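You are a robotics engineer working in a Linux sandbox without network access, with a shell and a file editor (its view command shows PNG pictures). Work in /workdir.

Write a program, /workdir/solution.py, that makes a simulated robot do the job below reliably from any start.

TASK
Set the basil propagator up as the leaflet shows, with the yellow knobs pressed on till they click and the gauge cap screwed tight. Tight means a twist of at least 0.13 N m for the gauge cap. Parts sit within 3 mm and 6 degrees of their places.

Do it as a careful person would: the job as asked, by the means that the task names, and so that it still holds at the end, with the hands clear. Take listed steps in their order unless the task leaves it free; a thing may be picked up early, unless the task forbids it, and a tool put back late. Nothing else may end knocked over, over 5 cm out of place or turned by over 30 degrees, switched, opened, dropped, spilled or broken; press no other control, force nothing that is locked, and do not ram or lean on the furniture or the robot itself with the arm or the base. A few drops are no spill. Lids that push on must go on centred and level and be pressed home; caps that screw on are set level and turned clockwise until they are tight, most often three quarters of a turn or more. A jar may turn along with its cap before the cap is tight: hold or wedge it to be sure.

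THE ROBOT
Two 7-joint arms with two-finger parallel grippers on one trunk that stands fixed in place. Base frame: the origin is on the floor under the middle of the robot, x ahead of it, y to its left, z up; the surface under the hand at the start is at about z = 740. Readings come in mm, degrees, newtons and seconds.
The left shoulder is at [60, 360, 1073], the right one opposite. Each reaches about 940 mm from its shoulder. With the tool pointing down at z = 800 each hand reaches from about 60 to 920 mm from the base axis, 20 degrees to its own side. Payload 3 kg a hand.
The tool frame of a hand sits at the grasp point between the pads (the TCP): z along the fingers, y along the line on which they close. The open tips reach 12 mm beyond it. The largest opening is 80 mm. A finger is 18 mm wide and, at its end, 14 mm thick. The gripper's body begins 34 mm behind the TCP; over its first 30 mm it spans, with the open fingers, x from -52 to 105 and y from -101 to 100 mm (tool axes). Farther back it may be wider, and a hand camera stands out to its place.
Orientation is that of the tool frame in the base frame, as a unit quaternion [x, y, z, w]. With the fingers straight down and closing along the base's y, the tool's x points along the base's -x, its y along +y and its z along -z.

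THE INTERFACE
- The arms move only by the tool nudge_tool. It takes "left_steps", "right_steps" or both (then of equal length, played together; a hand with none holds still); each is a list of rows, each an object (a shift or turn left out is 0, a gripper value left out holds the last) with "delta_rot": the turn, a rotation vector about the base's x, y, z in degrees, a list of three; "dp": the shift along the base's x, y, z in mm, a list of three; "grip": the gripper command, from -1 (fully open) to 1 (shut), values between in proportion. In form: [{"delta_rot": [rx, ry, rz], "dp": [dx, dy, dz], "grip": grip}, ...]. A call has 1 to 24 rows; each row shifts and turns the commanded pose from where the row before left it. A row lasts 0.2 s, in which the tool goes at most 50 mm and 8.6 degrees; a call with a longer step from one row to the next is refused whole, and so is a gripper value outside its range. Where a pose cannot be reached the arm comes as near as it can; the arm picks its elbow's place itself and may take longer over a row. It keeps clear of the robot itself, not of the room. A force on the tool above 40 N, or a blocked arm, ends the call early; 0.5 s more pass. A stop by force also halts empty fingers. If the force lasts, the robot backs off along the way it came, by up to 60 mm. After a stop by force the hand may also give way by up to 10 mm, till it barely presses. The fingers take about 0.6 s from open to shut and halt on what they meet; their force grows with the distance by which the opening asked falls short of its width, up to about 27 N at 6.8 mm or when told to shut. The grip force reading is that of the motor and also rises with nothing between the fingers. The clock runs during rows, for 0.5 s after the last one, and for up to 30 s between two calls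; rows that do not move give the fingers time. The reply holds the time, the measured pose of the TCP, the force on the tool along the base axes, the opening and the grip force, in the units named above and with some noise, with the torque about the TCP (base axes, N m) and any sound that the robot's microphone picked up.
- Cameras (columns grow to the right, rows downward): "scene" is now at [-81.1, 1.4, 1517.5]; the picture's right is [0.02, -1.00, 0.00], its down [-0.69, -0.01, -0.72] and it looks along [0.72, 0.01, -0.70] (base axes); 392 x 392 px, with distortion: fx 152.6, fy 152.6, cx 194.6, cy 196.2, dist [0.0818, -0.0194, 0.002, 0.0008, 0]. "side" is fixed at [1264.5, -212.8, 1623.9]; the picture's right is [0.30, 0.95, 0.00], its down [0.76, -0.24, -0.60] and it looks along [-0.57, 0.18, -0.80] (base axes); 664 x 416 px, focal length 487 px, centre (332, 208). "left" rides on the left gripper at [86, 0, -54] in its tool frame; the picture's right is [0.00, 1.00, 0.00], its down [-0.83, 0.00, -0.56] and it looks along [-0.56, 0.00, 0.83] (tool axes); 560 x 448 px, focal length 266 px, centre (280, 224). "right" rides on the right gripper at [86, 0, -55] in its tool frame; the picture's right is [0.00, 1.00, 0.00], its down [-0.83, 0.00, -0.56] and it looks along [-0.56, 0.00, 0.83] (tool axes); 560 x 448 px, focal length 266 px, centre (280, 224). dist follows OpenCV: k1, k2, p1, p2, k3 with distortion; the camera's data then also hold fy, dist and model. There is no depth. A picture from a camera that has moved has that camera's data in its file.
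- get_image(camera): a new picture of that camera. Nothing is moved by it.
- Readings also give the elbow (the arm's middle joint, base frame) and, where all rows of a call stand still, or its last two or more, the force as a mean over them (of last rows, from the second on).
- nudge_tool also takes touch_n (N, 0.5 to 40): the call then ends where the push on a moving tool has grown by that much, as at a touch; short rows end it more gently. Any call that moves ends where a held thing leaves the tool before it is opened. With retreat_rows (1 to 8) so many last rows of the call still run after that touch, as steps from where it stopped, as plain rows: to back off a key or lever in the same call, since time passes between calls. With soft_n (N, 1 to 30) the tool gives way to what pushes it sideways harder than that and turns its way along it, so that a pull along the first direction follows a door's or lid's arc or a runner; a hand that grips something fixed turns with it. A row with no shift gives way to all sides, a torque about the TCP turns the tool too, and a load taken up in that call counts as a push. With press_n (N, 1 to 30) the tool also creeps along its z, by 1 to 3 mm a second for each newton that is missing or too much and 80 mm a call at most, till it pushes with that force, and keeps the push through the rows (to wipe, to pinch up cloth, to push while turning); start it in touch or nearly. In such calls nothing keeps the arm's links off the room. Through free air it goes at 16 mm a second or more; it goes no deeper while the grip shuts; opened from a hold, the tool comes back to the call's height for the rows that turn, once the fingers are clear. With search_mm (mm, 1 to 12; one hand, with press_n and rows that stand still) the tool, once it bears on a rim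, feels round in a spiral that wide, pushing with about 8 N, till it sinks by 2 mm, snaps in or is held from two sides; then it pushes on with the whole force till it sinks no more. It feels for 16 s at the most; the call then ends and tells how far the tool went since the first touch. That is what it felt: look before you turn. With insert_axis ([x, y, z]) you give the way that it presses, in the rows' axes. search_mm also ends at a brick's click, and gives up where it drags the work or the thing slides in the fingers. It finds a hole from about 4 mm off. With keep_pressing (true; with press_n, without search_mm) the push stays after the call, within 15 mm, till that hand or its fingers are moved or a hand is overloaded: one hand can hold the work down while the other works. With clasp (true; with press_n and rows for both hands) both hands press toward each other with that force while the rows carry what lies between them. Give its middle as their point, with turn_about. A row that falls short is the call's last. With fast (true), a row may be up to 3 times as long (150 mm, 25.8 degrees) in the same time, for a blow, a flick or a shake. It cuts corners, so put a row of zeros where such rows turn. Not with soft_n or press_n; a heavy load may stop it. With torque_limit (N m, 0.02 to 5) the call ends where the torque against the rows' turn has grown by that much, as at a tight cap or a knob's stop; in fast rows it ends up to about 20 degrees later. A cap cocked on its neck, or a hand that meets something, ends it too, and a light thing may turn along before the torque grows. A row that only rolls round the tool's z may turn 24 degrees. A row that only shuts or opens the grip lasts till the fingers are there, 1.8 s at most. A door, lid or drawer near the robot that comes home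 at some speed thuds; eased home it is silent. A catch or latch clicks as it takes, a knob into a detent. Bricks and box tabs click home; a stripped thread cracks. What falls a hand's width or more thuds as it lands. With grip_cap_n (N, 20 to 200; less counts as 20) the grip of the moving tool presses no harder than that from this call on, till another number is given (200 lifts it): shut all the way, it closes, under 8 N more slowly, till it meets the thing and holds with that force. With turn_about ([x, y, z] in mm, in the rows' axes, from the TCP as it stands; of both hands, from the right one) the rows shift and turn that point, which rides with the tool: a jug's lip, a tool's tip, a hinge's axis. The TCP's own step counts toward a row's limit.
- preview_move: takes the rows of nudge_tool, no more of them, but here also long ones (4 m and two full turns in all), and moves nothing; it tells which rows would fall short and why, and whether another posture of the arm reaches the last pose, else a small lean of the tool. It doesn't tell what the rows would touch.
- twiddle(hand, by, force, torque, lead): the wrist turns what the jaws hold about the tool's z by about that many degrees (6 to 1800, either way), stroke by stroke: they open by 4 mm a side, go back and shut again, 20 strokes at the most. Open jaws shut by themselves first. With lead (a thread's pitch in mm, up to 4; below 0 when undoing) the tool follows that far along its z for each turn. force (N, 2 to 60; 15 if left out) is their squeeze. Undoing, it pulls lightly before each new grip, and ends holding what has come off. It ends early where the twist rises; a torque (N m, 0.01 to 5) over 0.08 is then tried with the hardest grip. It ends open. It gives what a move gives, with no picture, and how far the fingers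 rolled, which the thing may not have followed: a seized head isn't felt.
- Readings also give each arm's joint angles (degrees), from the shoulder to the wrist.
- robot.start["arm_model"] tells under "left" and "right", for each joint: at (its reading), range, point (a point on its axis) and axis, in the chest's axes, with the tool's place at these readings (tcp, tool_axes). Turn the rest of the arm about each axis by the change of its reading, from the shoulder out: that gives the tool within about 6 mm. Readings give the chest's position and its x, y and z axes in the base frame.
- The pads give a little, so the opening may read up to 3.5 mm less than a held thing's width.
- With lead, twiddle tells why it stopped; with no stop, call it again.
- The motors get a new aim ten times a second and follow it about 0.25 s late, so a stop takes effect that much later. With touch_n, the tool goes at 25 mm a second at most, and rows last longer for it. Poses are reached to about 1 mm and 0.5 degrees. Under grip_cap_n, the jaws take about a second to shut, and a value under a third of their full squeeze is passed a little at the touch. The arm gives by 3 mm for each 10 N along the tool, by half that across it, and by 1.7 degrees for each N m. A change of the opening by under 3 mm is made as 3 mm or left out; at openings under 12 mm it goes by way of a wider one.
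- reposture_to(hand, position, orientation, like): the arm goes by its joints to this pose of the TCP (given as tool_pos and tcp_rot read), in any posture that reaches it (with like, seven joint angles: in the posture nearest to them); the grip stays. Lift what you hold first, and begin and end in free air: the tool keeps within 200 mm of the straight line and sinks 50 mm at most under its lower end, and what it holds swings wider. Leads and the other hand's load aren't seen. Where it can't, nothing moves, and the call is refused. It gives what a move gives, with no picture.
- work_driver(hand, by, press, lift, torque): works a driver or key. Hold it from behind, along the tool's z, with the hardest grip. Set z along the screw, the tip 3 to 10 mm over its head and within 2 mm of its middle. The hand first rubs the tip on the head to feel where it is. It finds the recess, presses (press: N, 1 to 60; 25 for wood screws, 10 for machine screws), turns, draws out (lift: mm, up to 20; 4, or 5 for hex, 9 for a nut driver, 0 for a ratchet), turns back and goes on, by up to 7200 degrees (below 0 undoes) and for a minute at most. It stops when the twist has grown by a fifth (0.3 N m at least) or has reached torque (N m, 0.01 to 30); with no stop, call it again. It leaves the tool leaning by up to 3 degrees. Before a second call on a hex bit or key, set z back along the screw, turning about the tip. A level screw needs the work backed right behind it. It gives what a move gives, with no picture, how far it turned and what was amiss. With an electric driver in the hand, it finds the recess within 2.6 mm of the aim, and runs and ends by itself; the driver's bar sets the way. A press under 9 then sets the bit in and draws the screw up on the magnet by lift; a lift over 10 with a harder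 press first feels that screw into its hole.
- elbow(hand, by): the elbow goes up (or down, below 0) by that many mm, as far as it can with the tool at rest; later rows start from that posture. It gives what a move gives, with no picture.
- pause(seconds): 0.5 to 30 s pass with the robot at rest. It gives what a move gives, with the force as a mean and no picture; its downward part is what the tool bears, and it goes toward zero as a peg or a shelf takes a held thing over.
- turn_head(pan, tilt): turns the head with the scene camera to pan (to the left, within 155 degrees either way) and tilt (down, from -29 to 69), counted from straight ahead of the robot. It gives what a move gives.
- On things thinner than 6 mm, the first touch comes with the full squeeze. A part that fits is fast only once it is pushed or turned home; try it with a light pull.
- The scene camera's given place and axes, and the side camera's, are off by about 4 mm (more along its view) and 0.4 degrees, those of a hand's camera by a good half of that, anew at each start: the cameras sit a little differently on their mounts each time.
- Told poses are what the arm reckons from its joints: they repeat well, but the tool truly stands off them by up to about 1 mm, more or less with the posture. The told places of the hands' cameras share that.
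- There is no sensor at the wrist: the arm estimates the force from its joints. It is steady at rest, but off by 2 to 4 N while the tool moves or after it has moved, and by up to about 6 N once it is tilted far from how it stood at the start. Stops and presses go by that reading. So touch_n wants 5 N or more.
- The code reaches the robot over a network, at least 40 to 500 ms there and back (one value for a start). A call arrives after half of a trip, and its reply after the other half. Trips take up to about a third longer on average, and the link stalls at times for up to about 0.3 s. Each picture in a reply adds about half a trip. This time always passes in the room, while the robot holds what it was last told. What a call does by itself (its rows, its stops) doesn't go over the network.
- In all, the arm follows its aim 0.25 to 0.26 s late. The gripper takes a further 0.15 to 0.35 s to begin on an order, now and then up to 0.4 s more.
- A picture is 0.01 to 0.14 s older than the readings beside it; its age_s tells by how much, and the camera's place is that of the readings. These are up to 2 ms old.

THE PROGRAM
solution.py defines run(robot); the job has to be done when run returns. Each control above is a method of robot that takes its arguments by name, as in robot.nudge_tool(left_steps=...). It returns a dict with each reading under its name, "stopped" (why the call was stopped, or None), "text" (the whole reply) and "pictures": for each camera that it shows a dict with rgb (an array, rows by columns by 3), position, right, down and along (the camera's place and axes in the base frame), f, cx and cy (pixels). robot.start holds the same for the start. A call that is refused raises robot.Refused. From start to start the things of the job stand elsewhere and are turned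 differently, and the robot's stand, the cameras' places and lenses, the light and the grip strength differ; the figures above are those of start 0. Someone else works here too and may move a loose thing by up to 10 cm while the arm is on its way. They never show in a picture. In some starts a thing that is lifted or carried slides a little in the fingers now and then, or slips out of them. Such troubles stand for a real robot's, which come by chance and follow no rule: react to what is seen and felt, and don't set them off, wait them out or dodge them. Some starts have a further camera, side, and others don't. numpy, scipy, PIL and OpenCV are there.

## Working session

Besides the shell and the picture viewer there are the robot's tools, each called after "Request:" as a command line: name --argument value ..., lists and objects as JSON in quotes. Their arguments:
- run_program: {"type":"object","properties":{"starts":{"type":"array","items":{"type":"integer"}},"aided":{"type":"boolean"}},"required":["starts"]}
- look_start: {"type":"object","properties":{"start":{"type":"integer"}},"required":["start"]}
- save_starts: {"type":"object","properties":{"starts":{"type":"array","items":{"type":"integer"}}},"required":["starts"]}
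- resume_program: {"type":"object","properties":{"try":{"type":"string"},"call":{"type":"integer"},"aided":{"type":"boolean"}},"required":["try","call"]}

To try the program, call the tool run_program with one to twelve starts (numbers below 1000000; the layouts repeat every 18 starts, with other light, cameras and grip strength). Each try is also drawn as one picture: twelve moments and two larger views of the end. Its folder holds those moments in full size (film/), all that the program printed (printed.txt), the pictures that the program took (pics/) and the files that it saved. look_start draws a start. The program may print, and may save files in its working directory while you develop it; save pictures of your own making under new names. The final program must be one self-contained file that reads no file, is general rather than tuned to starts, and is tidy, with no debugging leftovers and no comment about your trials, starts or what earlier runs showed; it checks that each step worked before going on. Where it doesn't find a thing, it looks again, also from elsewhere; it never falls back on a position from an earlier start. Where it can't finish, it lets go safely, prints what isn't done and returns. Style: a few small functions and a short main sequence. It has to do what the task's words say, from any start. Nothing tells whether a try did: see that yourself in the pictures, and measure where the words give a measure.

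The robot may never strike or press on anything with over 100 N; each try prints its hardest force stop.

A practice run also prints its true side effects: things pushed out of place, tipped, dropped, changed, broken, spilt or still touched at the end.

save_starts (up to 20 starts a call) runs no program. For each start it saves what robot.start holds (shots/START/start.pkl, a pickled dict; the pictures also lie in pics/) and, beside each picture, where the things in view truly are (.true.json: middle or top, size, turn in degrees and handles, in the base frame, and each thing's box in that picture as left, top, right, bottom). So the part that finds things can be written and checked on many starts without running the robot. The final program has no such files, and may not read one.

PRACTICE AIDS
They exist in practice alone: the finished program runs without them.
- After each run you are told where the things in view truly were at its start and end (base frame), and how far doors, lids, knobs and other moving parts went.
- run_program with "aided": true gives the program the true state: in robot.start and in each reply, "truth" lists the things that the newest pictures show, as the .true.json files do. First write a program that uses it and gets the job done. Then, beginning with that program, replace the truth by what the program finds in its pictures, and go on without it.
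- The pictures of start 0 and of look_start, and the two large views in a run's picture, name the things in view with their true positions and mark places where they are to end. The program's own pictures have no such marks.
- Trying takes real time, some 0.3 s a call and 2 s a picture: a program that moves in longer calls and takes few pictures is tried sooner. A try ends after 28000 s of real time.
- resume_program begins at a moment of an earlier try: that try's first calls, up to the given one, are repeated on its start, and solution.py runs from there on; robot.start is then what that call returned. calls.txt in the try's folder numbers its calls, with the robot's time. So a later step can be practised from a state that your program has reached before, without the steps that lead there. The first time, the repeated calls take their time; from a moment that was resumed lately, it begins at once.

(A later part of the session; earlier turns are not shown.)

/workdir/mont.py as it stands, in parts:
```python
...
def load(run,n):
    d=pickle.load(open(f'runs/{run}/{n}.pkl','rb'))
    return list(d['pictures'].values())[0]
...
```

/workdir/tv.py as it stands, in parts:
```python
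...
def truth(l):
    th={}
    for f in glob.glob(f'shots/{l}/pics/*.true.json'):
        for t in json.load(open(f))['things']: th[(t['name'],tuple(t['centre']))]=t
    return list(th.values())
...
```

```bash
cd /workdir && cat src/c_see.py
```

```text
# ---------------------------------------------------------------- seeing

def finger_points(opening):
    """Convex pieces of the two fingers, in the tool frame."""
    levels = [(11, 10, 0, 15.5), (-10.5, 11, 0, 18), (-25, 12.5, 9, 27), (-40, 12.5, 9, 27)]
    return [np.array([(sx * x, side * (opening / 2 + y), z) for z, x, *ys in pair for y in ys for sx in (-1, 1)])
            for side in (-1, 1) for pair in zip(levels, levels[1:])]


class View:
    """A picture of a hand camera. `mount` is the camera's offset from its told place."""

    def __init__(self, picture, tcp, axes, opening, mount):
        self.picture, self.mount = picture, mount
        rgb = picture['rgb'].astype(np.float32) + 8
        tint = rgb[::4, ::4].reshape(-1, 3) / rgb[::4, ::4].reshape(-1, 3).mean(1, keepdims=True)
        self.rgb = rgb / np.median(tint[np.ptp(tint, axis=1) <= np.quantile(np.ptp(tint, axis=1), 0.4)], axis=0)
        self.level = cv2.GaussianBlur(self.rgb.max(2), (0, 0), 3)
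        u, _, vt = np.linalg.svd(np.array([picture[k] for k in ('right', 'down', 'along')]).T)
        self.axes = u @ vt
        hidden = np.zeros(self.level.shape, np.uint8)
        for piece in finger_points(opening):
            cv2.fillConvexPoly(hidden, cv2.convexHull(self.project(piece @ axes.T + tcp).round().astype(np.int32)), 1)
        self.clear = 1 - cv2.dilate(hidden, np.ones((5, 5), np.uint8))
        self.clear[:3] = self.clear[-3:] = self.clear[:, :3] = self.clear[:, -3:] = 0

    def project(self, points, mount=None):
        mount = self.mount if mount is None else mount
        p = self.picture
        q = ((points - p['position']) @ self.axes - mount[:3]) @ turn(*mount[3:])
        q = q[..., :2] / np.maximum(q[..., 2:], 5.0)
        return q * p['f'] + [p['cx'] - 0.5, p['cy'] - 0.5]

    def shade(self, colour):
        return self.rgb @ np.array(COLOURS[colour], np.float32)

    def shows(self, pixels):
        return sample(self.clear, pixels, 0) > 0


def sample(image, pixels, order=1):
    return map_coordinates(image, [pixels[..., 1], pixels[..., 0]], order=order)


def outline(view, part, pose):
    """Yield each piece with the visible points of its contour and their outward normals."""
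    bodies = [np.vstack(piece.loops) for piece in part.pieces]
    shadows = [view.project(placed(body, pose)).astype(np.float32) for body in bodies]
    for piece, body, flat in zip(part.pieces, bodies, shadows):
        hull = cv2.convexHull(flat, returnPoints=False).ravel()
        sides = flat[np.roll(hull, -1)] - flat[hull]
        length = np.linalg.norm(sides, axis=1)
        along = np.linspace(0, length.sum(), int(np.clip(length.sum() / 2.5, 12, 240)), endpoint=False)
        k = np.minimum(np.searchsorted(np.cumsum(length), along, side='right'), len(hull) - 1)
        share = (along - np.cumsum(length)[k] + length[k]) / length[k]
        points = body[hull[k]] + share[:, None] * (body[np.roll(hull, -1)[k]] - body[hull[k]])
        normals = np.c_[sides[k, 1], -sides[k, 0]] / length[k, None]
        pixels = view.project(placed(points, pose))
        keep = view.shows(pixels)
        for other, shadow in zip(part.pieces, shadows):
            if other is not piece and other.colour == piece.colour and not (other.hole or piece.hole):
                cover = cv2.convexHull(shadow)
                keep &= [cv2.pointPolygonTest(cover, tuple(map(float, p)), True) < -1 for p in pixels]
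        yield piece, points[keep], normals[keep]


def find_edges(view, part, pose, reach):
    """Contour points, their normals, the nearby edges in the picture and how strong those are."""
    steps = np.arange(-reach - 2, reach + 2.1, 0.5)
    found = []
    for piece, points, normals in outline(view, part, pose):
        pixels = view.project(placed(points, pose))
        profile = sample(view.shade(piece.colour), pixels[:, None] + steps[:, None] * normals[:, None])
        slope = gaussian_filter1d(profile, 1.6, axis=1, order=1, mode='nearest') * (1 if piece.hole else -1)
        best = (slope * (1 - 0.3 * (steps / reach) ** 2))[:, 4:-4].argmax(1) + 4
        a, b, c = (slope[np.arange(len(best)), best + i] for i in (-1, 0, 1))
        offset = steps[best] + np.clip(0.25 * (a - c) / np.minimum(a - 2 * b + c, -1e-6), -0.5, 0.5)
        strength = 7 * b / sample(view.level, pixels)
        found.append((points, normals, pixels + offset[:, None] * normals, np.clip(strength / 0.15 - 0.3, 0, 1)))
    return [np.concatenate(column) for column in zip(*found)]


def fit(views, part, pose, slack, reach=6, mount_slack=np.zeros(6)):
    """Fit a pose, and the camera's mount if it has slack, to the edges in the pictures.

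    `slack` is the expected error of each value; zero holds it fixed. Returns the pose and the
    share of the outline that lies on an edge."""
    start = np.r_[pose, views[0].mount]
    slack = np.r_[slack, mount_slack]
    free, values = np.flatnonzero(slack), start.copy()
    for span in (reach, reach, (reach + 2) / 2, 2, 2):
        edges = [find_edges(view, part, values[:6], span) for view in views]
        weight = np.concatenate([e[3] for e in edges])
        if len(weight) < 12:
            return pose, 0.0

        def misses(v):
            mount = v[6:] if mount_slack.any() else None
            return np.concatenate([((view.project(placed(points, v[:6]), mount) - seen) * normals).sum(1)
                                   for view, (points, normals, seen, _) in zip(views, edges)])

        for _ in range(3):
            miss = misses(values)
            slopes = np.array([(misses(values + 0.01 * np.eye(12)[i]) - miss) / 0.01 for i in free]).T
            w = weight / (1 + (miss / (0.35 * span)) ** 2)
            prior = 1 / slack[free] ** 2
            values[free] -= np.linalg.solve((slopes.T * w) @ slopes + np.diag(prior),
                                            (slopes.T * w) @ miss + prior * (values - start)[free])
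        if mount_slack.any():
            views[0].mount[:] = values[6:]
    return values[:6], float(np.mean(weight * (np.abs(misses(values)) < 1.0)))


def candidates(views, part, z, area, count):
    """The likeliest poses of an upright part in an area, by a filter matched to its loops."""
    cell = 2.0 if part.round else 3.0
    size = int(max(np.abs(np.vstack(part.pieces[0].loops)[:, :2]).max() * 1.3 + 8, 40) / cell)
    xs, ys = (np.arange(low - size * cell, high + size * cell, cell) for low, high in (area[:2], area[2:]))
    grid = np.stack(np.meshgrid(xs, ys, [0.0]), -1)[:, :, 0]
    yaws = [0] if part.round else range(0, 180, 5)
    score = np.zeros((len(yaws), len(ys), len(xs)), np.float32)
    for piece in part.pieces if part.round else part.pieces[:1]:
        for loop in piece.loops[:2]:
            plan = 0
            for view in views:
                pixels = view.project(grid + (z + loop[0, 2]) * UP).astype(np.float32)
                tone = view.shade(piece.colour) / cv2.blur(view.level, (41, 41))
                plan = plan + cv2.remap(tone, pixels, None, cv2.INTER_LINEAR, borderMode=cv2.BORDER_REPLICATE)
            for i, yaw in enumerate(yaws):
                disc = np.zeros((2 * size + 1,) * 2, np.float32)
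                shape = cv2.convexHull(np.int32(((loop @ turn(z=yaw).T)[:, :2] / cell + size) * 16))
                cv2.fillConvexPoly(disc, shape, 1.0, shift=4)
                kernel = cv2.GaussianBlur(disc, (0, 0), 0.7) - cv2.GaussianBlur(disc, (0, 0), 2.5)
                score[i] += cv2.filter2D(plan, -1, kernel / np.abs(kernel).sum()) * (-1 if piece.hole else 1)
    best = score.max(0)
    peaks = best >= cv2.dilate(best, np.ones((7, 7), np.uint8))
    peaks[:size] = peaks[-size:] = peaks[:, :size] = peaks[:, -size:] = False
    spots = sorted(zip(*np.nonzero(peaks)), key=lambda spot: -best[spot])[:count]
    return [pose_at(xs[c], ys[r], z, yaws[score[:, r, c].argmax()]) for r, c in spots]


def detect(views, part, z, area, count=1):
    """Up to `count` upright parts in an area (x from, x to, y from, y to), best match first."""
    slack = [5, 5, 0, 0 if part.round else 3, 0, 0]
    fits = [fit(views, part, pose, slack, 4 if part.round else 8) for pose in candidates(views, part, z, area, count + 4)]
    found = []
    for pose, match in sorted(fits, key=lambda f: -f[1]):
        if all(apart(pose, other[0]) > 15 for other in found):
            found.append((pose, match))
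    return found
```

```bash
cd /workdir && cat src/d_hand.py; cat tv.py; cat tp.py
```

```text
# ---------------------------------------------------------------- the hands

FINGERS_DOWN = np.diag([-1.0, 1.0, -1.0])
CAMERA = np.array([86.0, 0.0, -54.0])
TRAVEL = 950.0      # height of the TCP at which a carried part clears everything


def tool_axes(yaw, lean):
    """The fingers point down, leant by `lean` toward the heading `yaw`; the camera trails."""
    return turn(z=yaw) @ turn(y=-lean) @ FINGERS_DOWN


class Hand:
    """One arm with its gripper and camera."""

    def __init__(self, robot, side):
        self.robot, self.side, self.reading = robot, side, robot.start
        self.sign = 1 if side == 'left' else -1
        self.shoulder = np.add(robot.start['chest position'], robot.start['arm_model'][side]['point'][0])
        self.mount = np.zeros(6)
        self.yaw, self.lean = float(np.degrees(np.arctan2(-self.axes[1, 0], -self.axes[0, 0]))), 0.0

    def read(self, name):
        return self.reading[f'{self.side}_{name}']

    @property
    def tcp(self):
        return np.array(self.read('tool_pos'))

    @property
    def axes(self):
        return Rotation.from_quat(self.read('tcp_rot')).as_matrix()

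    @property
    def opening(self):
        return self.read('gripper_width')

    def heading(self, point):
        return float(np.degrees(np.arctan2(point[1] - self.shoulder[1], point[0] - self.shoulder[0])))

    def spare_reach(self, point, axes):
        """By how much the arm could stretch further at this pose of the tool."""
        arm = point - 207 * axes[:, 2] - self.shoulder
        along = arm @ axes[:, 2]
        return 712 - np.hypot(along, np.sqrt(arm @ arm - along ** 2) - 88)

    def yaws(self, point, step=10):
        """Headings of the tool that the wrist allows at a point."""
        return self.heading(point) + self.sign * np.arange(-190, 91, step)

    def run(self, rows, **options):
        """Play rows; returns why the arm stopped, if it did."""
        for first in range(0, len(rows), 24):
            self.reading = self.robot.nudge_tool(**{f'{self.side}_steps': rows[first:first + 24]}, **options)
            if self.reading['stopped']:
                return self.reading['stopped']
        return None

    def follow(self, path, **options):
        """Go through a list of (TCP, axes)."""
        path = [(self.tcp, self.axes)] + path
        return self.run([{'dp': (b - a).tolist(), 'delta_rot': Rotation.from_matrix(s @ r.T).as_rotvec(degrees=True).tolist()}
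                         for (a, r), (b, s) in zip(path, path[1:])], **options)

    def move(self, goal, yaw=None, lean=None, step=40.0, **options):
        """Go straight to a pose, easing in and out; the way bends inward where the arm is too short."""
        start = np.r_[self.tcp, self.yaw, self.lean]
        end = np.r_[goal, self.yaw if yaw is None else yaw, self.lean if lean is None else lean]
        count = int(1.6 * max(np.linalg.norm((end - start)[:3]) / step, np.linalg.norm((end - start)[3:]) / 7.5)) + 1
        path = []
        for share in (1 - np.cos(np.pi * np.arange(1, count + 1) / count)) / 2:
            way = start + share * (end - start)
            point, axes = way[:3], tool_axes(*way[3:])
            point += turn(z=self.heading(point))[:, 0] * min(0.0, self.spare_reach(point, axes) + 4)
            path.append((point, axes))
        self.yaw, self.lean = end[3:]
        return self.follow(path, **options)

    def go(self, goal, yaw=None, lean=None, step=40.0):
        """Move through free air."""
        stopped = self.move(goal, yaw, lean, step)
        if stopped:
            raise Trouble(f'the {self.side} hand was stopped: {stopped}')

    def travel(self, goal, yaw=None, lean=None):
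        """Go up, across and down."""
        height = max(TRAVEL, goal[2])
        if self.tcp[2] < TRAVEL - 10:
            self.go(np.r_[self.tcp[:2], TRAVEL])
        self.go(np.r_[goal[:2], height], yaw, lean)
        if goal[2] < height - 1:
            self.go(goal)

    def settle(self, goal, within=0.45):
        """Correct the play of the joints."""
        self.go(goal, step=10)
        for _ in range(4):
            if apart(self.tcp, goal) > within:
                self.run([{'dp': (0.7 * (goal - self.tcp)).tolist()}])

    def open_to(self, width):
        self.run([{'grip': float(np.clip(1 - width / 40, -1, 1))}])

    def look(self):
        picture = self.robot.get_image(camera=self.side)['pictures'][self.side]
        return View(picture, self.tcp, self.axes, self.opening, self.mount)

    def look_from(self, camera, yaw=0.0, lean=0.0):
        self.travel(np.asarray(camera) - tool_axes(yaw, lean) @ CAMERA, yaw, lean)
        return self.look()

    def retire(self):
        self.travel(np.array([470.0, 420.0 * self.sign, 980.0]), 0.0, 0.0)


def hand_boxes(opening):
    """Boxes (lower and upper corner) that enclose the hand, in the tool frame."""
    half = opening / 2
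    return np.array([
        [(-9.5, -half - 15, -10), (9.5, half + 15, 10)], [(-11, -half - 21, -18), (11, half + 21, -10)],
        [(-11, -half - 26, -35), (11, half + 26, -18)], [(-22, -103, -60), (22, 103, -34)],
        [(-28, -103, -120), (28, 103, -60)], [(-45, -45, -260), (45, 45, -95)],
        [(-53, -18, -90), (-20, 18, -46)], [(72, -15, -88), (107, 15, -51)], [(20, -9, -102), (90, 9, -70)]])


def obstacle_points(columns):
    """Points on upright cylinders, each given as (x, y, radius, top)."""
    return np.vstack([[(x, y, top)] for x, y, _, top in columns]
                     + [ring(radius, z, x, y)[::2] for x, y, radius, top in columns for z in np.arange(top, TABLE, -6)]
                     + [np.zeros((1, 3))])


def columns_of(things):
    return [(*pose[:2], radius, pose[2] + height) for part, pose in things for radius, height in part.columns]


def clearance(tcp, axes, opening, points, floor):
    """The least gap between the hand and the points or, for all but the fingers, the floor."""
    boxes = hand_boxes(opening)
    local = ((points[np.linalg.norm(points - tcp, axis=1) < 200] - tcp) @ axes)[:, None]
    gaps = np.linalg.norm(np.maximum(np.maximum(boxes[:, 0] - local, local - boxes[:, 1]), 0), axis=2)
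    lowest = tcp[2] + np.minimum(boxes[3:, 0] * axes[2], boxes[3:, 1] * axes[2]).sum(1).min()
    return min(gaps.min(initial=50.0), lowest - floor)


def grasp_point(part, pose, yaw, lean):
    """Where the TCP goes, so that the lower half of the pads bears on the part's axis."""
    tips = 10 * np.cos(np.radians(lean)) + 9 * abs(np.sin(np.radians(lean)))
    return pose[:3] + (part.grasp + tips - 10) * UP - 4 * tool_axes(yaw, lean)[:, 2] * [1, 1, 0]


def best_yaw(hand, part, pose, lean, points, floor):
    """The heading with the most room round a part that stands at `pose`, as (merit, gap, yaw)."""
    options = [(-np.inf, 0.0, 0.0)]
    for yaw in hand.yaws(pose):
        tcp, axes = grasp_point(part, pose, yaw, lean), tool_axes(yaw, lean)
        if min(hand.spare_reach(tcp, axes), hand.spare_reach(tcp + 60 * UP, axes)) > 0:
            gap = clearance(tcp, axes, part.width + 9, points, floor)
            options.append((min(gap, 7) + 0.15 * min(gap, 14) - abs(yaw - hand.heading(pose)) / 60, gap, yaw))
    return max(options)


@dataclass
class Plan:
    lean: float
    pick_yaw: float
    place_yaw: float
    gap: float


def plan_transfer(hand, part, source, target, things):
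    """The most upright way to take a part from `source` to `target` with room for the hand."""
    points = obstacle_points(columns_of(things))
    options = []
    for lean in (0, 6, -6, 12, -12, 18, -18, 23, -23, 28, -28, -33):
        pick = best_yaw(hand, part, source, lean, points, TRAY + 8)
        place = best_yaw(hand, part, target, lean, points, max(target[2], TRAY + 8) if target[2] < 760 else DECK_TOP)
        merit = min(pick[0], place[0]) + 0.3 * (pick[0] + place[0]) - abs(lean) / 6
        options.append((merit, Plan(lean, pick[2], place[2], min(pick[1], place[1]))))
    return max(options, key=lambda option: option[0])[1]


import glob,json,pickle,time,sys
from core import *
np.set_printoptions(precision=1,suppress=True,linewidth=170)
def mkview(p,opening=80,mount=None,cam=(86,0,-54.5)):
    A=np.array([p['right'],p['down'],p['along']]).T
    T=np.array([[0,1,0],[-0.8267,0,-0.5627],[-0.5627,0,0.8267]]).T
    R=A@T.T; tcp=p['position']-R@np.array(cam)
    return View(p,tcp,R,opening,np.zeros(6) if mount is None else mount)
def lv(s,n):
    d=glob.glob(f'runs/00[67]_start{s}')[0]
    return mkview(list(pickle.load(open(f'{d}/{n}.pkl','rb'))['pictures'].values())[0])
def truth(l):
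    th={}
    for f in glob.glob(f'shots/{l}/pics/*.true.json'):
        for t in json.load(open(f))['things']: th[(t['name'],tuple(t['centre']))]=t
    return list(th.values())
def draw(view,items,s=2,gain=0.8):
    im=cv2.resize((255*(view.picture['rgb'][:,:,::-1]/255.)**gain).astype(np.uint8),None,fx=s,fy=s,interpolation=cv2.INTER_CUBIC)
    for part,pose in items:
        P,N,E,W=find_edges(view,part,pose,2)
        for q,e,w in zip(view.project(placed(P,pose)),E,W):
            ok=w>0.5 and np.linalg.norm(q-e)<1
            cv2.circle(im,tuple(np.int32((q+.5)*s)),1,(0,255,0) if ok else (0,0,255),-1)
    return im[::-1,::-1].copy()
NAMES={'tank':'propagator tank','deck':'planting deck','knob':'locking knob','float':'level float','pot':'seedling pot','seedling':'basil seedling','dome':'clear dome','gauge cap':''}
if __name__=='__main__':
    L=(540,960,80,520);Rr=(520,940,-600,-100)
    for part,z,area,cnt,names in [(TANK,740,(580,920,-200,120),1,['R2','R0']),(DECK,744,(580,800,100,400),1,['L0']),(KNOB,744,L,4,['L0','L1']),(FLOAT,747,L,1,['L0','L1']),(CAP,744,L,1,['L0','L1']),(POT,744,Rr,4,['R0','R1']),(SEEDLING,744,Rr,4,['R0','R1']),(DOME,744,Rr,4,['R0','R1'])]:
        if len(sys.argv)>1 and part.name not in sys.argv[1:]: continue
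        print(part.name); t0=time.time()
        for s in range(100,118):
            f=detect([lv(s,n) for n in names],part,z,area,cnt)
            T=[t for t in truth(s%18) if t['name']==NAMES[part.name]]
            err=[round(min(apart(t['centre'],p) for p,m in f[:cnt]),1) for t in T]
            print('  ',s,'err',err,'match',[round(m,2) for p,m in f[:cnt]],'|',[round(m,2) for p,m in f[cnt:cnt+1]], *([p[:2].round() for p,m in f[:cnt]] if part in(KNOB,CAP) else []), round(wrap(f[0][0][3]-T[0]['yaw'],180),1) if not part.round else '')
        print(time.time()-t0)
from tv import *
class Fake:
    start=pickle.load(open('shots/0/start.pkl','rb'))
L=Hand(Fake,'left');R=Hand(Fake,'right')
A=(540,960,80,480)
for s in range(100,118):
    vs=[lv(s,'L0'),lv(s,'L1')]
    kn=[p for p,m in detect(vs,KNOB,744,A,4)[:4]]; fl=detect(vs,FLOAT,747,A)[0][0]; cap=detect(vs,CAP,744,A)[0][0]
    T=truth(s%18); dk=[t for t in T if 'deck' in t['name']][0]['centre']; pt=min([t['centre'] for t in T if 'pot' in t['name']])
    tank=pose_at(min(dk[0]-102,pt[0]-52)+80,dk[1]-140-140,740,90)
    HOLD=Part('h',[],[(20,21)],0,0)
    out=[]
    for k in kn:
        th=[(KNOB,q) for q in kn if q is not k]+[(FLOAT,fl),(CAP,cap),(HOLD,fl-[0,0,3,0,0,0]),(DECK,tank+[0,0,60,0,0,0])]
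        t0=time.time()
        P=plan_transfer(L,KNOB,k,pose_at(*placed([-103,-68,65],tank)),th)
        out.append(f'({k[0]:.0f},{k[1]:.0f}) l{P.lean} y{P.pick_yaw:.0f}/{P.place_yaw:.0f} g{P.gap:.0f}')
    print(s,tank[:2],' | '.join(out),round(time.time()-t0,2))
```

View /workdir/start0/pics/000_side.png

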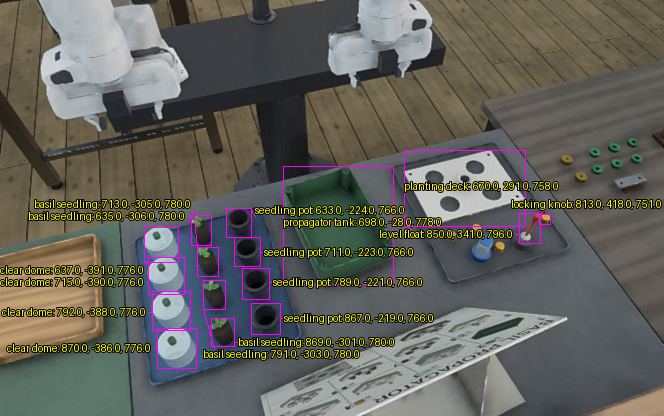

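```bash
cd /workdir && ls runs | head -50; ls v; cat lib0.py; cat summ.py; cat mont.py; python3 -c "
import json,glob
for f in sorted(glob.glob('shots/0/pics/*.true.json'))[:1]:
    print(json.dumps(json.load(open(f)))[:1500])
"
```

```text
002_start1
003_start0
004_start0
005_start0
006_start100
006_start101
006_start102
006_start103
006_start104
006_start105
006_start106
006_start107
006_start108
007_start109
007_start110
007_start111
007_start112
007_start113
007_start114
007_start115
007_start116
007_start117
a.png
all_left0.png
all_left1.png
all_right0.png
all_right1.png
all_scene0.png
all_scene1.png
all_side0.png
all_side1.png
b.png
deck.png
hand.png
leaf0.png
leaf1.png
leaf3.png
pots.png
s0_left.png
s0_right.png
s0_side.png
import numpy as np, cv2, pickle, json
from scipy.spatial.transform import Rotation as Rot
DOWN=np.array([[-1.,0,0],[0,1,0],[0,0,-1]])
def rz(d): return Rot.from_euler('z',d,degrees=True).as_matrix()
def ry(d): return Rot.from_euler('y',d,degrees=True).as_matrix()
def rx(d): return Rot.from_euler('x',d,degrees=True).as_matrix()
def down(yaw=0,pitch=0): return rz(yaw)@ry(-pitch)@DOWN
CAM=np.array([86.,0,-54])
class Bot:
    def __init__(s,robot):
        s.r=robot; s.last=robot.start; s.n=0
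    def pose(s,h): return np.array(s.last[h+'_tool_pos']),Rot.from_quat(s.last[h+'_tcp_rot']).as_matrix()
    def take(s,rep):
        if 'left_tool_pos' in rep: s.last=rep
        return rep
    def rows(s,h,p,R,step=45,turn=8,grip=None):
        p0,R0=s.pose(h)
        dp=np.array(p)-p0; rv=Rot.from_matrix(R@R0.T).as_rotvec(degrees=True)
        n=int(max(1,np.ceil(np.linalg.norm(dp)/step),np.ceil(np.linalg.norm(rv)/turn)))
        row={'dp':(dp/n).tolist(),'delta_rot':(rv/n).tolist()}
        if grip is not None: row['grip']=grip
        return [dict(row) for _ in range(n)]
    def nudge(s,h,rows,**k):
        for i in range(0,len(rows),24):
            rep=s.take(s.r.nudge_tool(**{h+'_steps':rows[i:i+24]},**k))
            if rep['stopped']: print('STOP',rep['stopped']); break
        return rep
    def go(s,h,p,R,step=45,turn=8,grip=None,**k):
        rep=s.nudge(h,s.rows(h,p,R,step,turn,grip),**k)
        q,Q=s.pose(h)
        print(h,'go',np.round(p,1),'err',np.round(q-p,1),np.round(Rot.from_matrix(Q@R.T).as_rotvec(degrees=True),1),'F',rep[h+'_force'],'w',rep[h+'_gripper_width'],'t',rep['clock'],list(rep.get('pictures',{})))
        return rep
    def shot(s,c,name):
        rep=s.r.get_image(camera=c)
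        pickle.dump(rep,open(name+'.pkl','wb'))
        return rep['pictures'][c]
def look(b,h,c,yaw,pitch,name,**k):
    R=down(yaw,pitch)
    b.go(h,np.array(c)-R@CAM,R,**k)
    return b.shot(h,name)
import json,glob,pickle,sys
for s in range(18):
    th={}
    for f in glob.glob(f'shots/{s}/pics/*.true.json'):
        for t in json.load(open(f))['things']:
            th[(t['name'],tuple(t['centre']))]=t
    d=pickle.load(open(f'shots/{s}/start.pkl','rb'))
    print('==',s,d['left_tool_pos'],d['right_tool_pos'],d['head pan, tilt'],d['chest position'],list(d['pictures']), d['pictures']['left']['f'],d['pictures']['left']['rgb'].shape)
    for k in sorted(th):
        t=th[k]
        print('  ',t['name'],t['centre'],t['size'],t['yaw'],t['foot_top_z'],{a:b for a,b in t.items() if a not in('name','centre','size','yaw','foot_top_z','box','tilt')} or '')
import pickle,cv2,numpy as np,sys
def load(run,n):
    d=pickle.load(open(f'runs/{run}/{n}.pkl','rb'))
    return list(d['pictures'].values())[0]
def mont(run,names,out,cols=2,fx=1.5,flip=True):
    ims=[]
    for n in names:
        im=load(run,n)['rgb'][:,:,::-1]
        if flip: im=im[::-1,::-1]
        im=cv2.resize(im,None,fx=fx,fy=fx,interpolation=cv2.INTER_CUBIC)
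        cv2.putText(im,n,(5,25),0,0.8,(0,0,255),2); ims.append(im)
    while len(ims)%cols: ims.append(ims[0]*0)
    cv2.imwrite(out,np.vstack([np.hstack(ims[i:i+cols]) for i in range(0,len(ims),cols)]))
if __name__=='__main__':
    mont(sys.argv[1],sys.argv[4:],'v/m.png',int(sys.argv[2]),float(sys.argv[3]))
{"time_s": 0.0, "things": [{"name": "propagator tank", "centre": [698.0, -28.0, 778.0], "size": [230.0, 160.0, 76.0], "yaw": -175.0, "tilt": 0, "foot_top_z": [740.0, 816.0], "box": [68, 184, 246, 340]}, {"name": "planting deck", "centre": [670.0, 291.0, 758.0], "size": [230.0, 160.0, 28.0], "yaw": -90.0, "tilt": 0, "foot_top_z": [744.0, 772.0], "box": [315, 193, 508, 285]}, {"name": "level float", "centre": [850.0, 341.0, 796.0], "size": [20.0, 20.0, 98.0], "yaw": -90.0, "tilt": 0, "foot_top_z": [747.0, 845.0]}, {"name": "seedling pot", "centre": [633.0, -224.0, 766.0], "size": [51.0, 51.0, 45.0], "yaw": -89.0, "tilt": 0, "foot_top_z": [744.0, 789.0], "box": [0, 209, 43, 257]}, {"name": "basil seedling", "centre": [635.0, -306.0, 780.0], "size": [34.0, 34.0, 73.0], "yaw": -179.0, "tilt": 0, "foot_top_z": [744.0, 817.0]}, {"name": "clear dome", "centre": [637.0, -391.0, 776.0], "size": [60.0, 58.0, 64.0], "yaw": -89.0, "tilt": 0, "foot_top_z": [744.0, 808.0]}, {"name": "seedling pot", "centre": [711.0, -223.0, 766.0], "size": [51.0, 51.0, 45.0], "yaw": -89.0, "tilt": 0, "foot_top_z": [744.0, 789.0], "box": [12, 254, 69, 298]}, {"name": "basil seedling", "centre": [713.0, -305.0, 780.0], "size": [34.0, 34.0, 73.0], "yaw": -144.0, "tilt": 0, "foot_top_z": [744.0, 817.0], "box": [0, 259, 12, 282]}, {"name": "clear dome", "centre": [715.0, -390.0, 776.0], "size": [60.0, 58.0, 64.0], "yaw": -89.0, "tilt": 0, "foot_top_z": [744.0, 808.0]}, {"name": "seedling pot", "centre":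 [789.0, 
```

```bash
cd /workdir && python3 - <<'E'
from tv import *
for l in range(18):
    T=truth(l)
    def g(n): return [t for t in T if n in t['name']]
    tk=g('tank')[0]; dk=g('deck')[0]; p=sorted([t['centre'] for t in g('pot')]); d=sorted([t['centre'] for t in g('dome')])
    st=pickle.load(open(f'shots/{l}/start.pkl','rb'))
    print(l,'tank',tk['centre'][:2],round(tk['yaw']),'deck',dk['centre'][:2],round(dk['yaw']),'pots',p[0][:2],p[-1][:2],'domes',d[0][:2],d[-1][:2],'float',[t['centre'][:2] for t in g('float')],'L',np.round(st['left_tool_pos']),'R',np.round(st['right_tool_pos']),list(st['pictures']).count('side'))
E
```

```text
0 tank [698.0, -28.0] -175 deck [670.0, 291.0] -90 pots [633.0, -224.0] [867.0, -219.0] domes [637.0, -391.0] [870.0, -386.0] float [[850.0, 341.0]] L [522. 117. 992.] R [ 546. -365. 1035.] 1
1 tank [761.0, -56.0] -10 deck [649.0, 241.0] -88 pots [630.0, -282.0] [864.0, -281.0] domes [630.0, -449.0] [864.0, -448.0] float [[827.0, 297.0]] L [640. 160. 991.] R [ 553. -424. 1083.] 1
2 tank [726.0, -75.0] -168 deck [663.0, 238.0] -89 pots [623.0, -261.0] [857.0, -272.0] domes [615.0, -428.0] [849.0, -439.0] float [[842.0, 290.0]] L [ 481.   62. 1045.] R [ 595. -367. 1021.] 1
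3 tank [770.0, -13.0] -90 deck [669.0, 292.0] -92 pots [597.0, -222.0] [831.0, -210.0] domes [606.0, -388.0] [839.0, -376.0] float [[851.0, 334.0]] L [ 628.  142. 1097.] R [ 326. -685.  992.] 1
4 tank [745.0, -21.0] -85 deck [646.0, 290.0] 86 pots [586.0, -224.0] [820.0, -220.0] domes [589.0, -391.0] [823.0, -387.0] float [[840.0, 344.0]] L [ 642.  244. 1066.] R [ 482. -244. 1091.] 1
5 tank [779.0, -46.0] -70 deck [667.0, 253.0] -89 pots [611.0, -274.0] [845.0, -255.0] domes [624.0, -440.0] [858.0, -422.0] float [[846.0, 306.0]] L [ 632.  174. 1080.] R [ 314. -694. 1000.] 1
6 tank [694.0, -96.0] 29 deck [661.0, 198.0] -92 pots [620.0, -311.0] [854.0, -324.0] domes [610.0, -478.0] [844.0, -491.0] float [[843.0, 242.0]] L [ 432.  555. 1068.] R [ 505. -402. 1000.] 1
7 tank [716.0, 17.0] -176 deck [670.0, 291.0] -90 pots [621.0, -202.0] [854.0, -221.0] domes [607.0, -368.0] [840.0, -388.0] float [[850.0, 341.0]] L [ 559.  213. 1037.] R [ 330. -682. 1005.] 1
8 tank [672.0, -47.0] -100 deck [679.0, 243.0] -90 pots [612.0, -275.0] [846.0, -281.0] domes [608.0, -442.0] [842.0, -448.0] float [[859.0, 295.0]] L [ 587.  158. 1088.] R [ 464. -304. 1098.] 1
9 tank [761.0, -92.0] -162 deck [653.0, 192.0] -88 pots [625.0, -309.0] [858.0, -324.0] domes [615.0, -476.0] [848.0, -490.0] float [[831.0, 248.0]] L [ 583.   37. 1058.] R [ 290. -711. 1047.] 1
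10 tank [766.0, 4.0] -21 deck [656.0, 297.0] -92 pots [584.0, -217.0] [818.0, -217.0] domes [583.0, -384.0] [817.0, -384.0] float [[838.0, 340.0]] L [ 533.  139. 1033.] R [ 490. -260. 1077.] 1
11 tank [809.0, -38.0] -84 deck [661.0, 252.0] -93 pots [624.0, -265.0] [857.0, -242.0] domes [641.0, -432.0] [874.0, -408.0] float [[843.0, 292.0]] L [ 516.  114. 1090.] R [ 606. -338. 1032.] 1
12 tank [838.0, -54.0] -100 deck [659.0, 237.0] -89 pots [620.0, -258.0] [854.0, -266.0] domes [615.0, -425.0] [849.0, -433.0] float [[838.0, 290.0]] L [ 517.   99. 1057.] R [ 420. -321. 1031.] 1
13 tank [785.0, -24.0] 174 deck [648.0, 234.0] -89 pots [619.0, -254.0] [851.0, -282.0] domes [599.0, -419.0] [831.0, -447.0] float [[827.0, 288.0]] L [ 582.  199. 1052.] R [ 546. -379. 1034.] 1
14 tank [694.0, -78.0] 9 deck [681.0, 241.0] -91 pots [601.0, -262.0] [835.0, -268.0] domes [597.0, -429.0] [831.0, -435.0] float [[862.0, 288.0]] L [ 606.  152. 1080.] R [ 540. -324. 1064.] 1
15 tank [737.0, -60.0] 86 deck [665.0, 237.0] -87 pots [593.0, -273.0] [827.0, -276.0] domes [591.0, -440.0] [825.0, -443.0] float [[843.0, 295.0]] L [416. 583. 996.] R [ 512. -388. 1035.] 1
16 tank [791.0, -49.0] -16 deck [684.0, 241.0] -87 pots [609.0, -272.0] [842.0, -277.0] domes [605.0, -439.0] [839.0, -444.0] float [[861.0, 300.0]] L [ 566.  103. 1011.] R [ 536. -294. 1081.] 1
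17 tank [782.0, -51.0] 4 deck [667.0, 248.0] -88 pots [616.0, -267.0] [850.0, -274.0] domes [611.0, -434.0] [845.0, -441.0] float [[845.0, 303.0]] L [ 614.  114. 1063.] R [ 541. -435. 1070.] 1
```

```bash
cd /workdir && cat runs/005_start0/printed.txt | cut -c1-220 | head -40; ls runs/005_start0; head -30 runs/005_start0/calls.txt | cut -c1-200; nproc
```

```text
left go [670 291 860] err [ 0.6  0.6 -0.2] [-0.1  0.1 -0.1] F [1.2, 0.0, 1.2] w 80.0 t 1.9 []
left go [670 291 860] err [-0.5 -0.2 -0.1] [0. 0. 0.] F [1.1, 0.7, 1.0] w 80.0 t 3.1 []
left go [670 291 860] err [-0.4 -0.2  0. ] [0. 0. 0.] F [1.1, 0.7, 1.1] w 80.0 t 4.2 []
left go [670 291 860] err [ 0.4 -0.3 -0.2] [0. 0. 0.] F [0.3, 0.8, 1.1] w 80.0 t 5.2 []
[670.5, 290.6, 859.8] [0.3, 0.8, 1.0]
[670.5, 290.6, 859.8] [0.2, 0.8, 1.0]
[670.5, 290.6, 859.8] [0.3, 0.9, 1.0]
[670.5, 290.6, 859.8] [0.3, 0.8, 1.0]
[670.3, 291.9, 859.9] [1.4, 0.6, 1.2]
[671.6, 291.8, 860.1] [1.6, 1.0, 1.1]
[671.5, 291.8, 860.0] [1.7, 1.0, 1.1]
[671.5, 291.8, 860.0] [1.7, 1.0, 1.1]
[671.5, 291.8, 860.0] [1.6, 1.0, 1.1]
[670.4, 291.6, 860.0] [2.0, 1.5, 1.0]
[670.5, 290.7, 859.8] [2.4, 1.8, 2.0]
left go [670 291 860] err [-0.4 -0.2  0. ] [0. 0. 0.] F [2.3, 1.1, 2.1] w 80.0 t 17.6 []
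[9.2, 27.8, -2.8, 113.4, 2.0, 38.9, 5.1] [250.0, -150.0]
left go [670 291 860] err [-0.4  0.5  0.2] [0.3 0.  0.4] F [-0.6, 0.5, 1.0] w 80.0 t 20.5 []
[19.6, 28.5, -13.6, 113.2, 9.8, 39.4, 60.4] [310.0, -90.0]
left go [670 291 860] err [-0.5 -0.5  0.8] [-0.1  0.1  0.1] F [-0.9, 0.2, 2.2] w 80.0 t 23.4 []
[29.6, 30.2, -24.0, 112.8, 18.4, 40.7, 114.6] [360.0, -30.0]
left go [670 291 860] err [ 0.2  0.3 -0.8] [  0.1  -0.1 -26.1] F [0.5, 1.9, 1.5] w 80.0 t 26.6 []
[71.6, 84.9, -86.1, 107.2, 86.3, 84.7, 118.7] [330.0, 0.0]
left go [670 291 860] err [0.1 0.  0.6] [ 0.3 -0.   0.2] F [-0.2, -0.4, 2.2] w 80.0 t 30.2 []
[71.1, 79.0, -82.7, 107.2, 81.3, 79.7, 55.5] [340.0, -60.0]
left go [670 291 860] err [ 0.3 -0.3 -0.1] [ 0.2  0.2 -0.2] F [0.4, 1.3, 1.4] w 80.0 t 33.9 []
[70.3, 75.0, -80.0, 107.1, 77.9, 76.4, -34.2] [250.0, -150.0]
left go [670 291 860] err [ 0.7  0.1 -0.4] [ 0.1  0.4 -0. ] F [0.2, 0.6, 1.3] w 80.0 t 36.9 []
[69.6, 72.0, -78.1, 107.1, 75.4, 74.1, -93.5] [190.0, -210.0]
left go [670 291 900] err [-0.5 -0.7 -0.8] [ 0.1 -0.1 -0. ] F [-0.5, -0.6, 3.8] w 80.0 t 39.8 []
[58.4, 73.8, -81.4, 88.4, 64.1, 99.8, -27.7] [200.0, -150.0]
left go [620 291 900] err [-0.6  0.9  0.9] [-0.2 -0.2  0. ] F [1.6, 1.6, 0.7] w 80.0 t 41.7 []
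[79.8, 74.2, -87.2, 118.2, 77.5, 80.2, -37.0] [200.0, -150.0]
left go [620 250 860] err [ 0.2 -0.2  0. ] [-0.1  0.2  0.1] F [-0.5, 1.0, 0.1] w 80.0 t 43.6 []
[91.4, 79.0, -80.8, 127.8, 99.8, 60.3, -40.0] [170.0, -160.0]
left go [670 291 800] err [ 0.  -0.3 -0.5] [ 0.1  0.  -0.1] F [0.4, -1.7, 2.0] w 80.0 t 45.5 []
[69.4, 81.9, -76.8, 106.0, 85.6, 75.1, -35.2] [170.0, -150.0]
left go [560 350 950] err [-0.1 -0.5  0.3] [ 0.  -0.3 -0.1] F [0.2, 0.2, 1.1] w 80.0 t 47.8 []
right go [ 704.9 -106.7  900. ] err [-0.5  1.4  0. ] [ 0.  -0.1  0. ] F [-0.6, -1.0, -1.2] w 36.8 t 50.2 []
right go [ 704.9 -106.7  788. ] err [ 0.2 -0.8  0.7] [ 0.1 -0.1  0.2] F [1.7, 0.7, 0.9] w 36.8 t 52.5 []
cal0.pkl
cal1.pkl
cal10.pkl
cal2.pkl
cal3.pkl
cal4.pkl
cal5.pkl
cal6.pkl
cal7.pkl
cal8.pkl
cal9.pkl
calls.txt
film
film.png
pics
printed.txt
solution.py
t0.pkl
t1.pkl
t2.pkl
1 1.9 s nudge_tool
2 3.1 s nudge_tool
3 4.2 s nudge_tool
4 5.2 s nudge_tool
5 6.2 s nudge_tool
6 7.2 s nudge_tool
7 8.2 s nudge_tool
8 9.2 s nudge_tool
9 10.3 s nudge_tool
10 11.3 s nudge_tool
11 12.4 s nudge_tool
12 13.4 s nudge_tool
13 14.4 s nudge_tool
14 15.5 s nudge_tool
15 16.5 s nudge_tool
16 17.6 s nudge_tool
17 17.9 s get_image
18 20.5 s nudge_tool
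19 20.8 s get_image
20 23.4 s nudge_tool
21 23.7 s get_image
22 26.6 s nudge_tool
23 26.9 s get_image
24 30.2 s nudge_tool
25 30.6 s get_image
26 33.9 s nudge_tool
27 34.2 s get_image
28 36.9 s nudge_tool
29 37.2 s get_image
30 39.8 s nudge_tool
2
```

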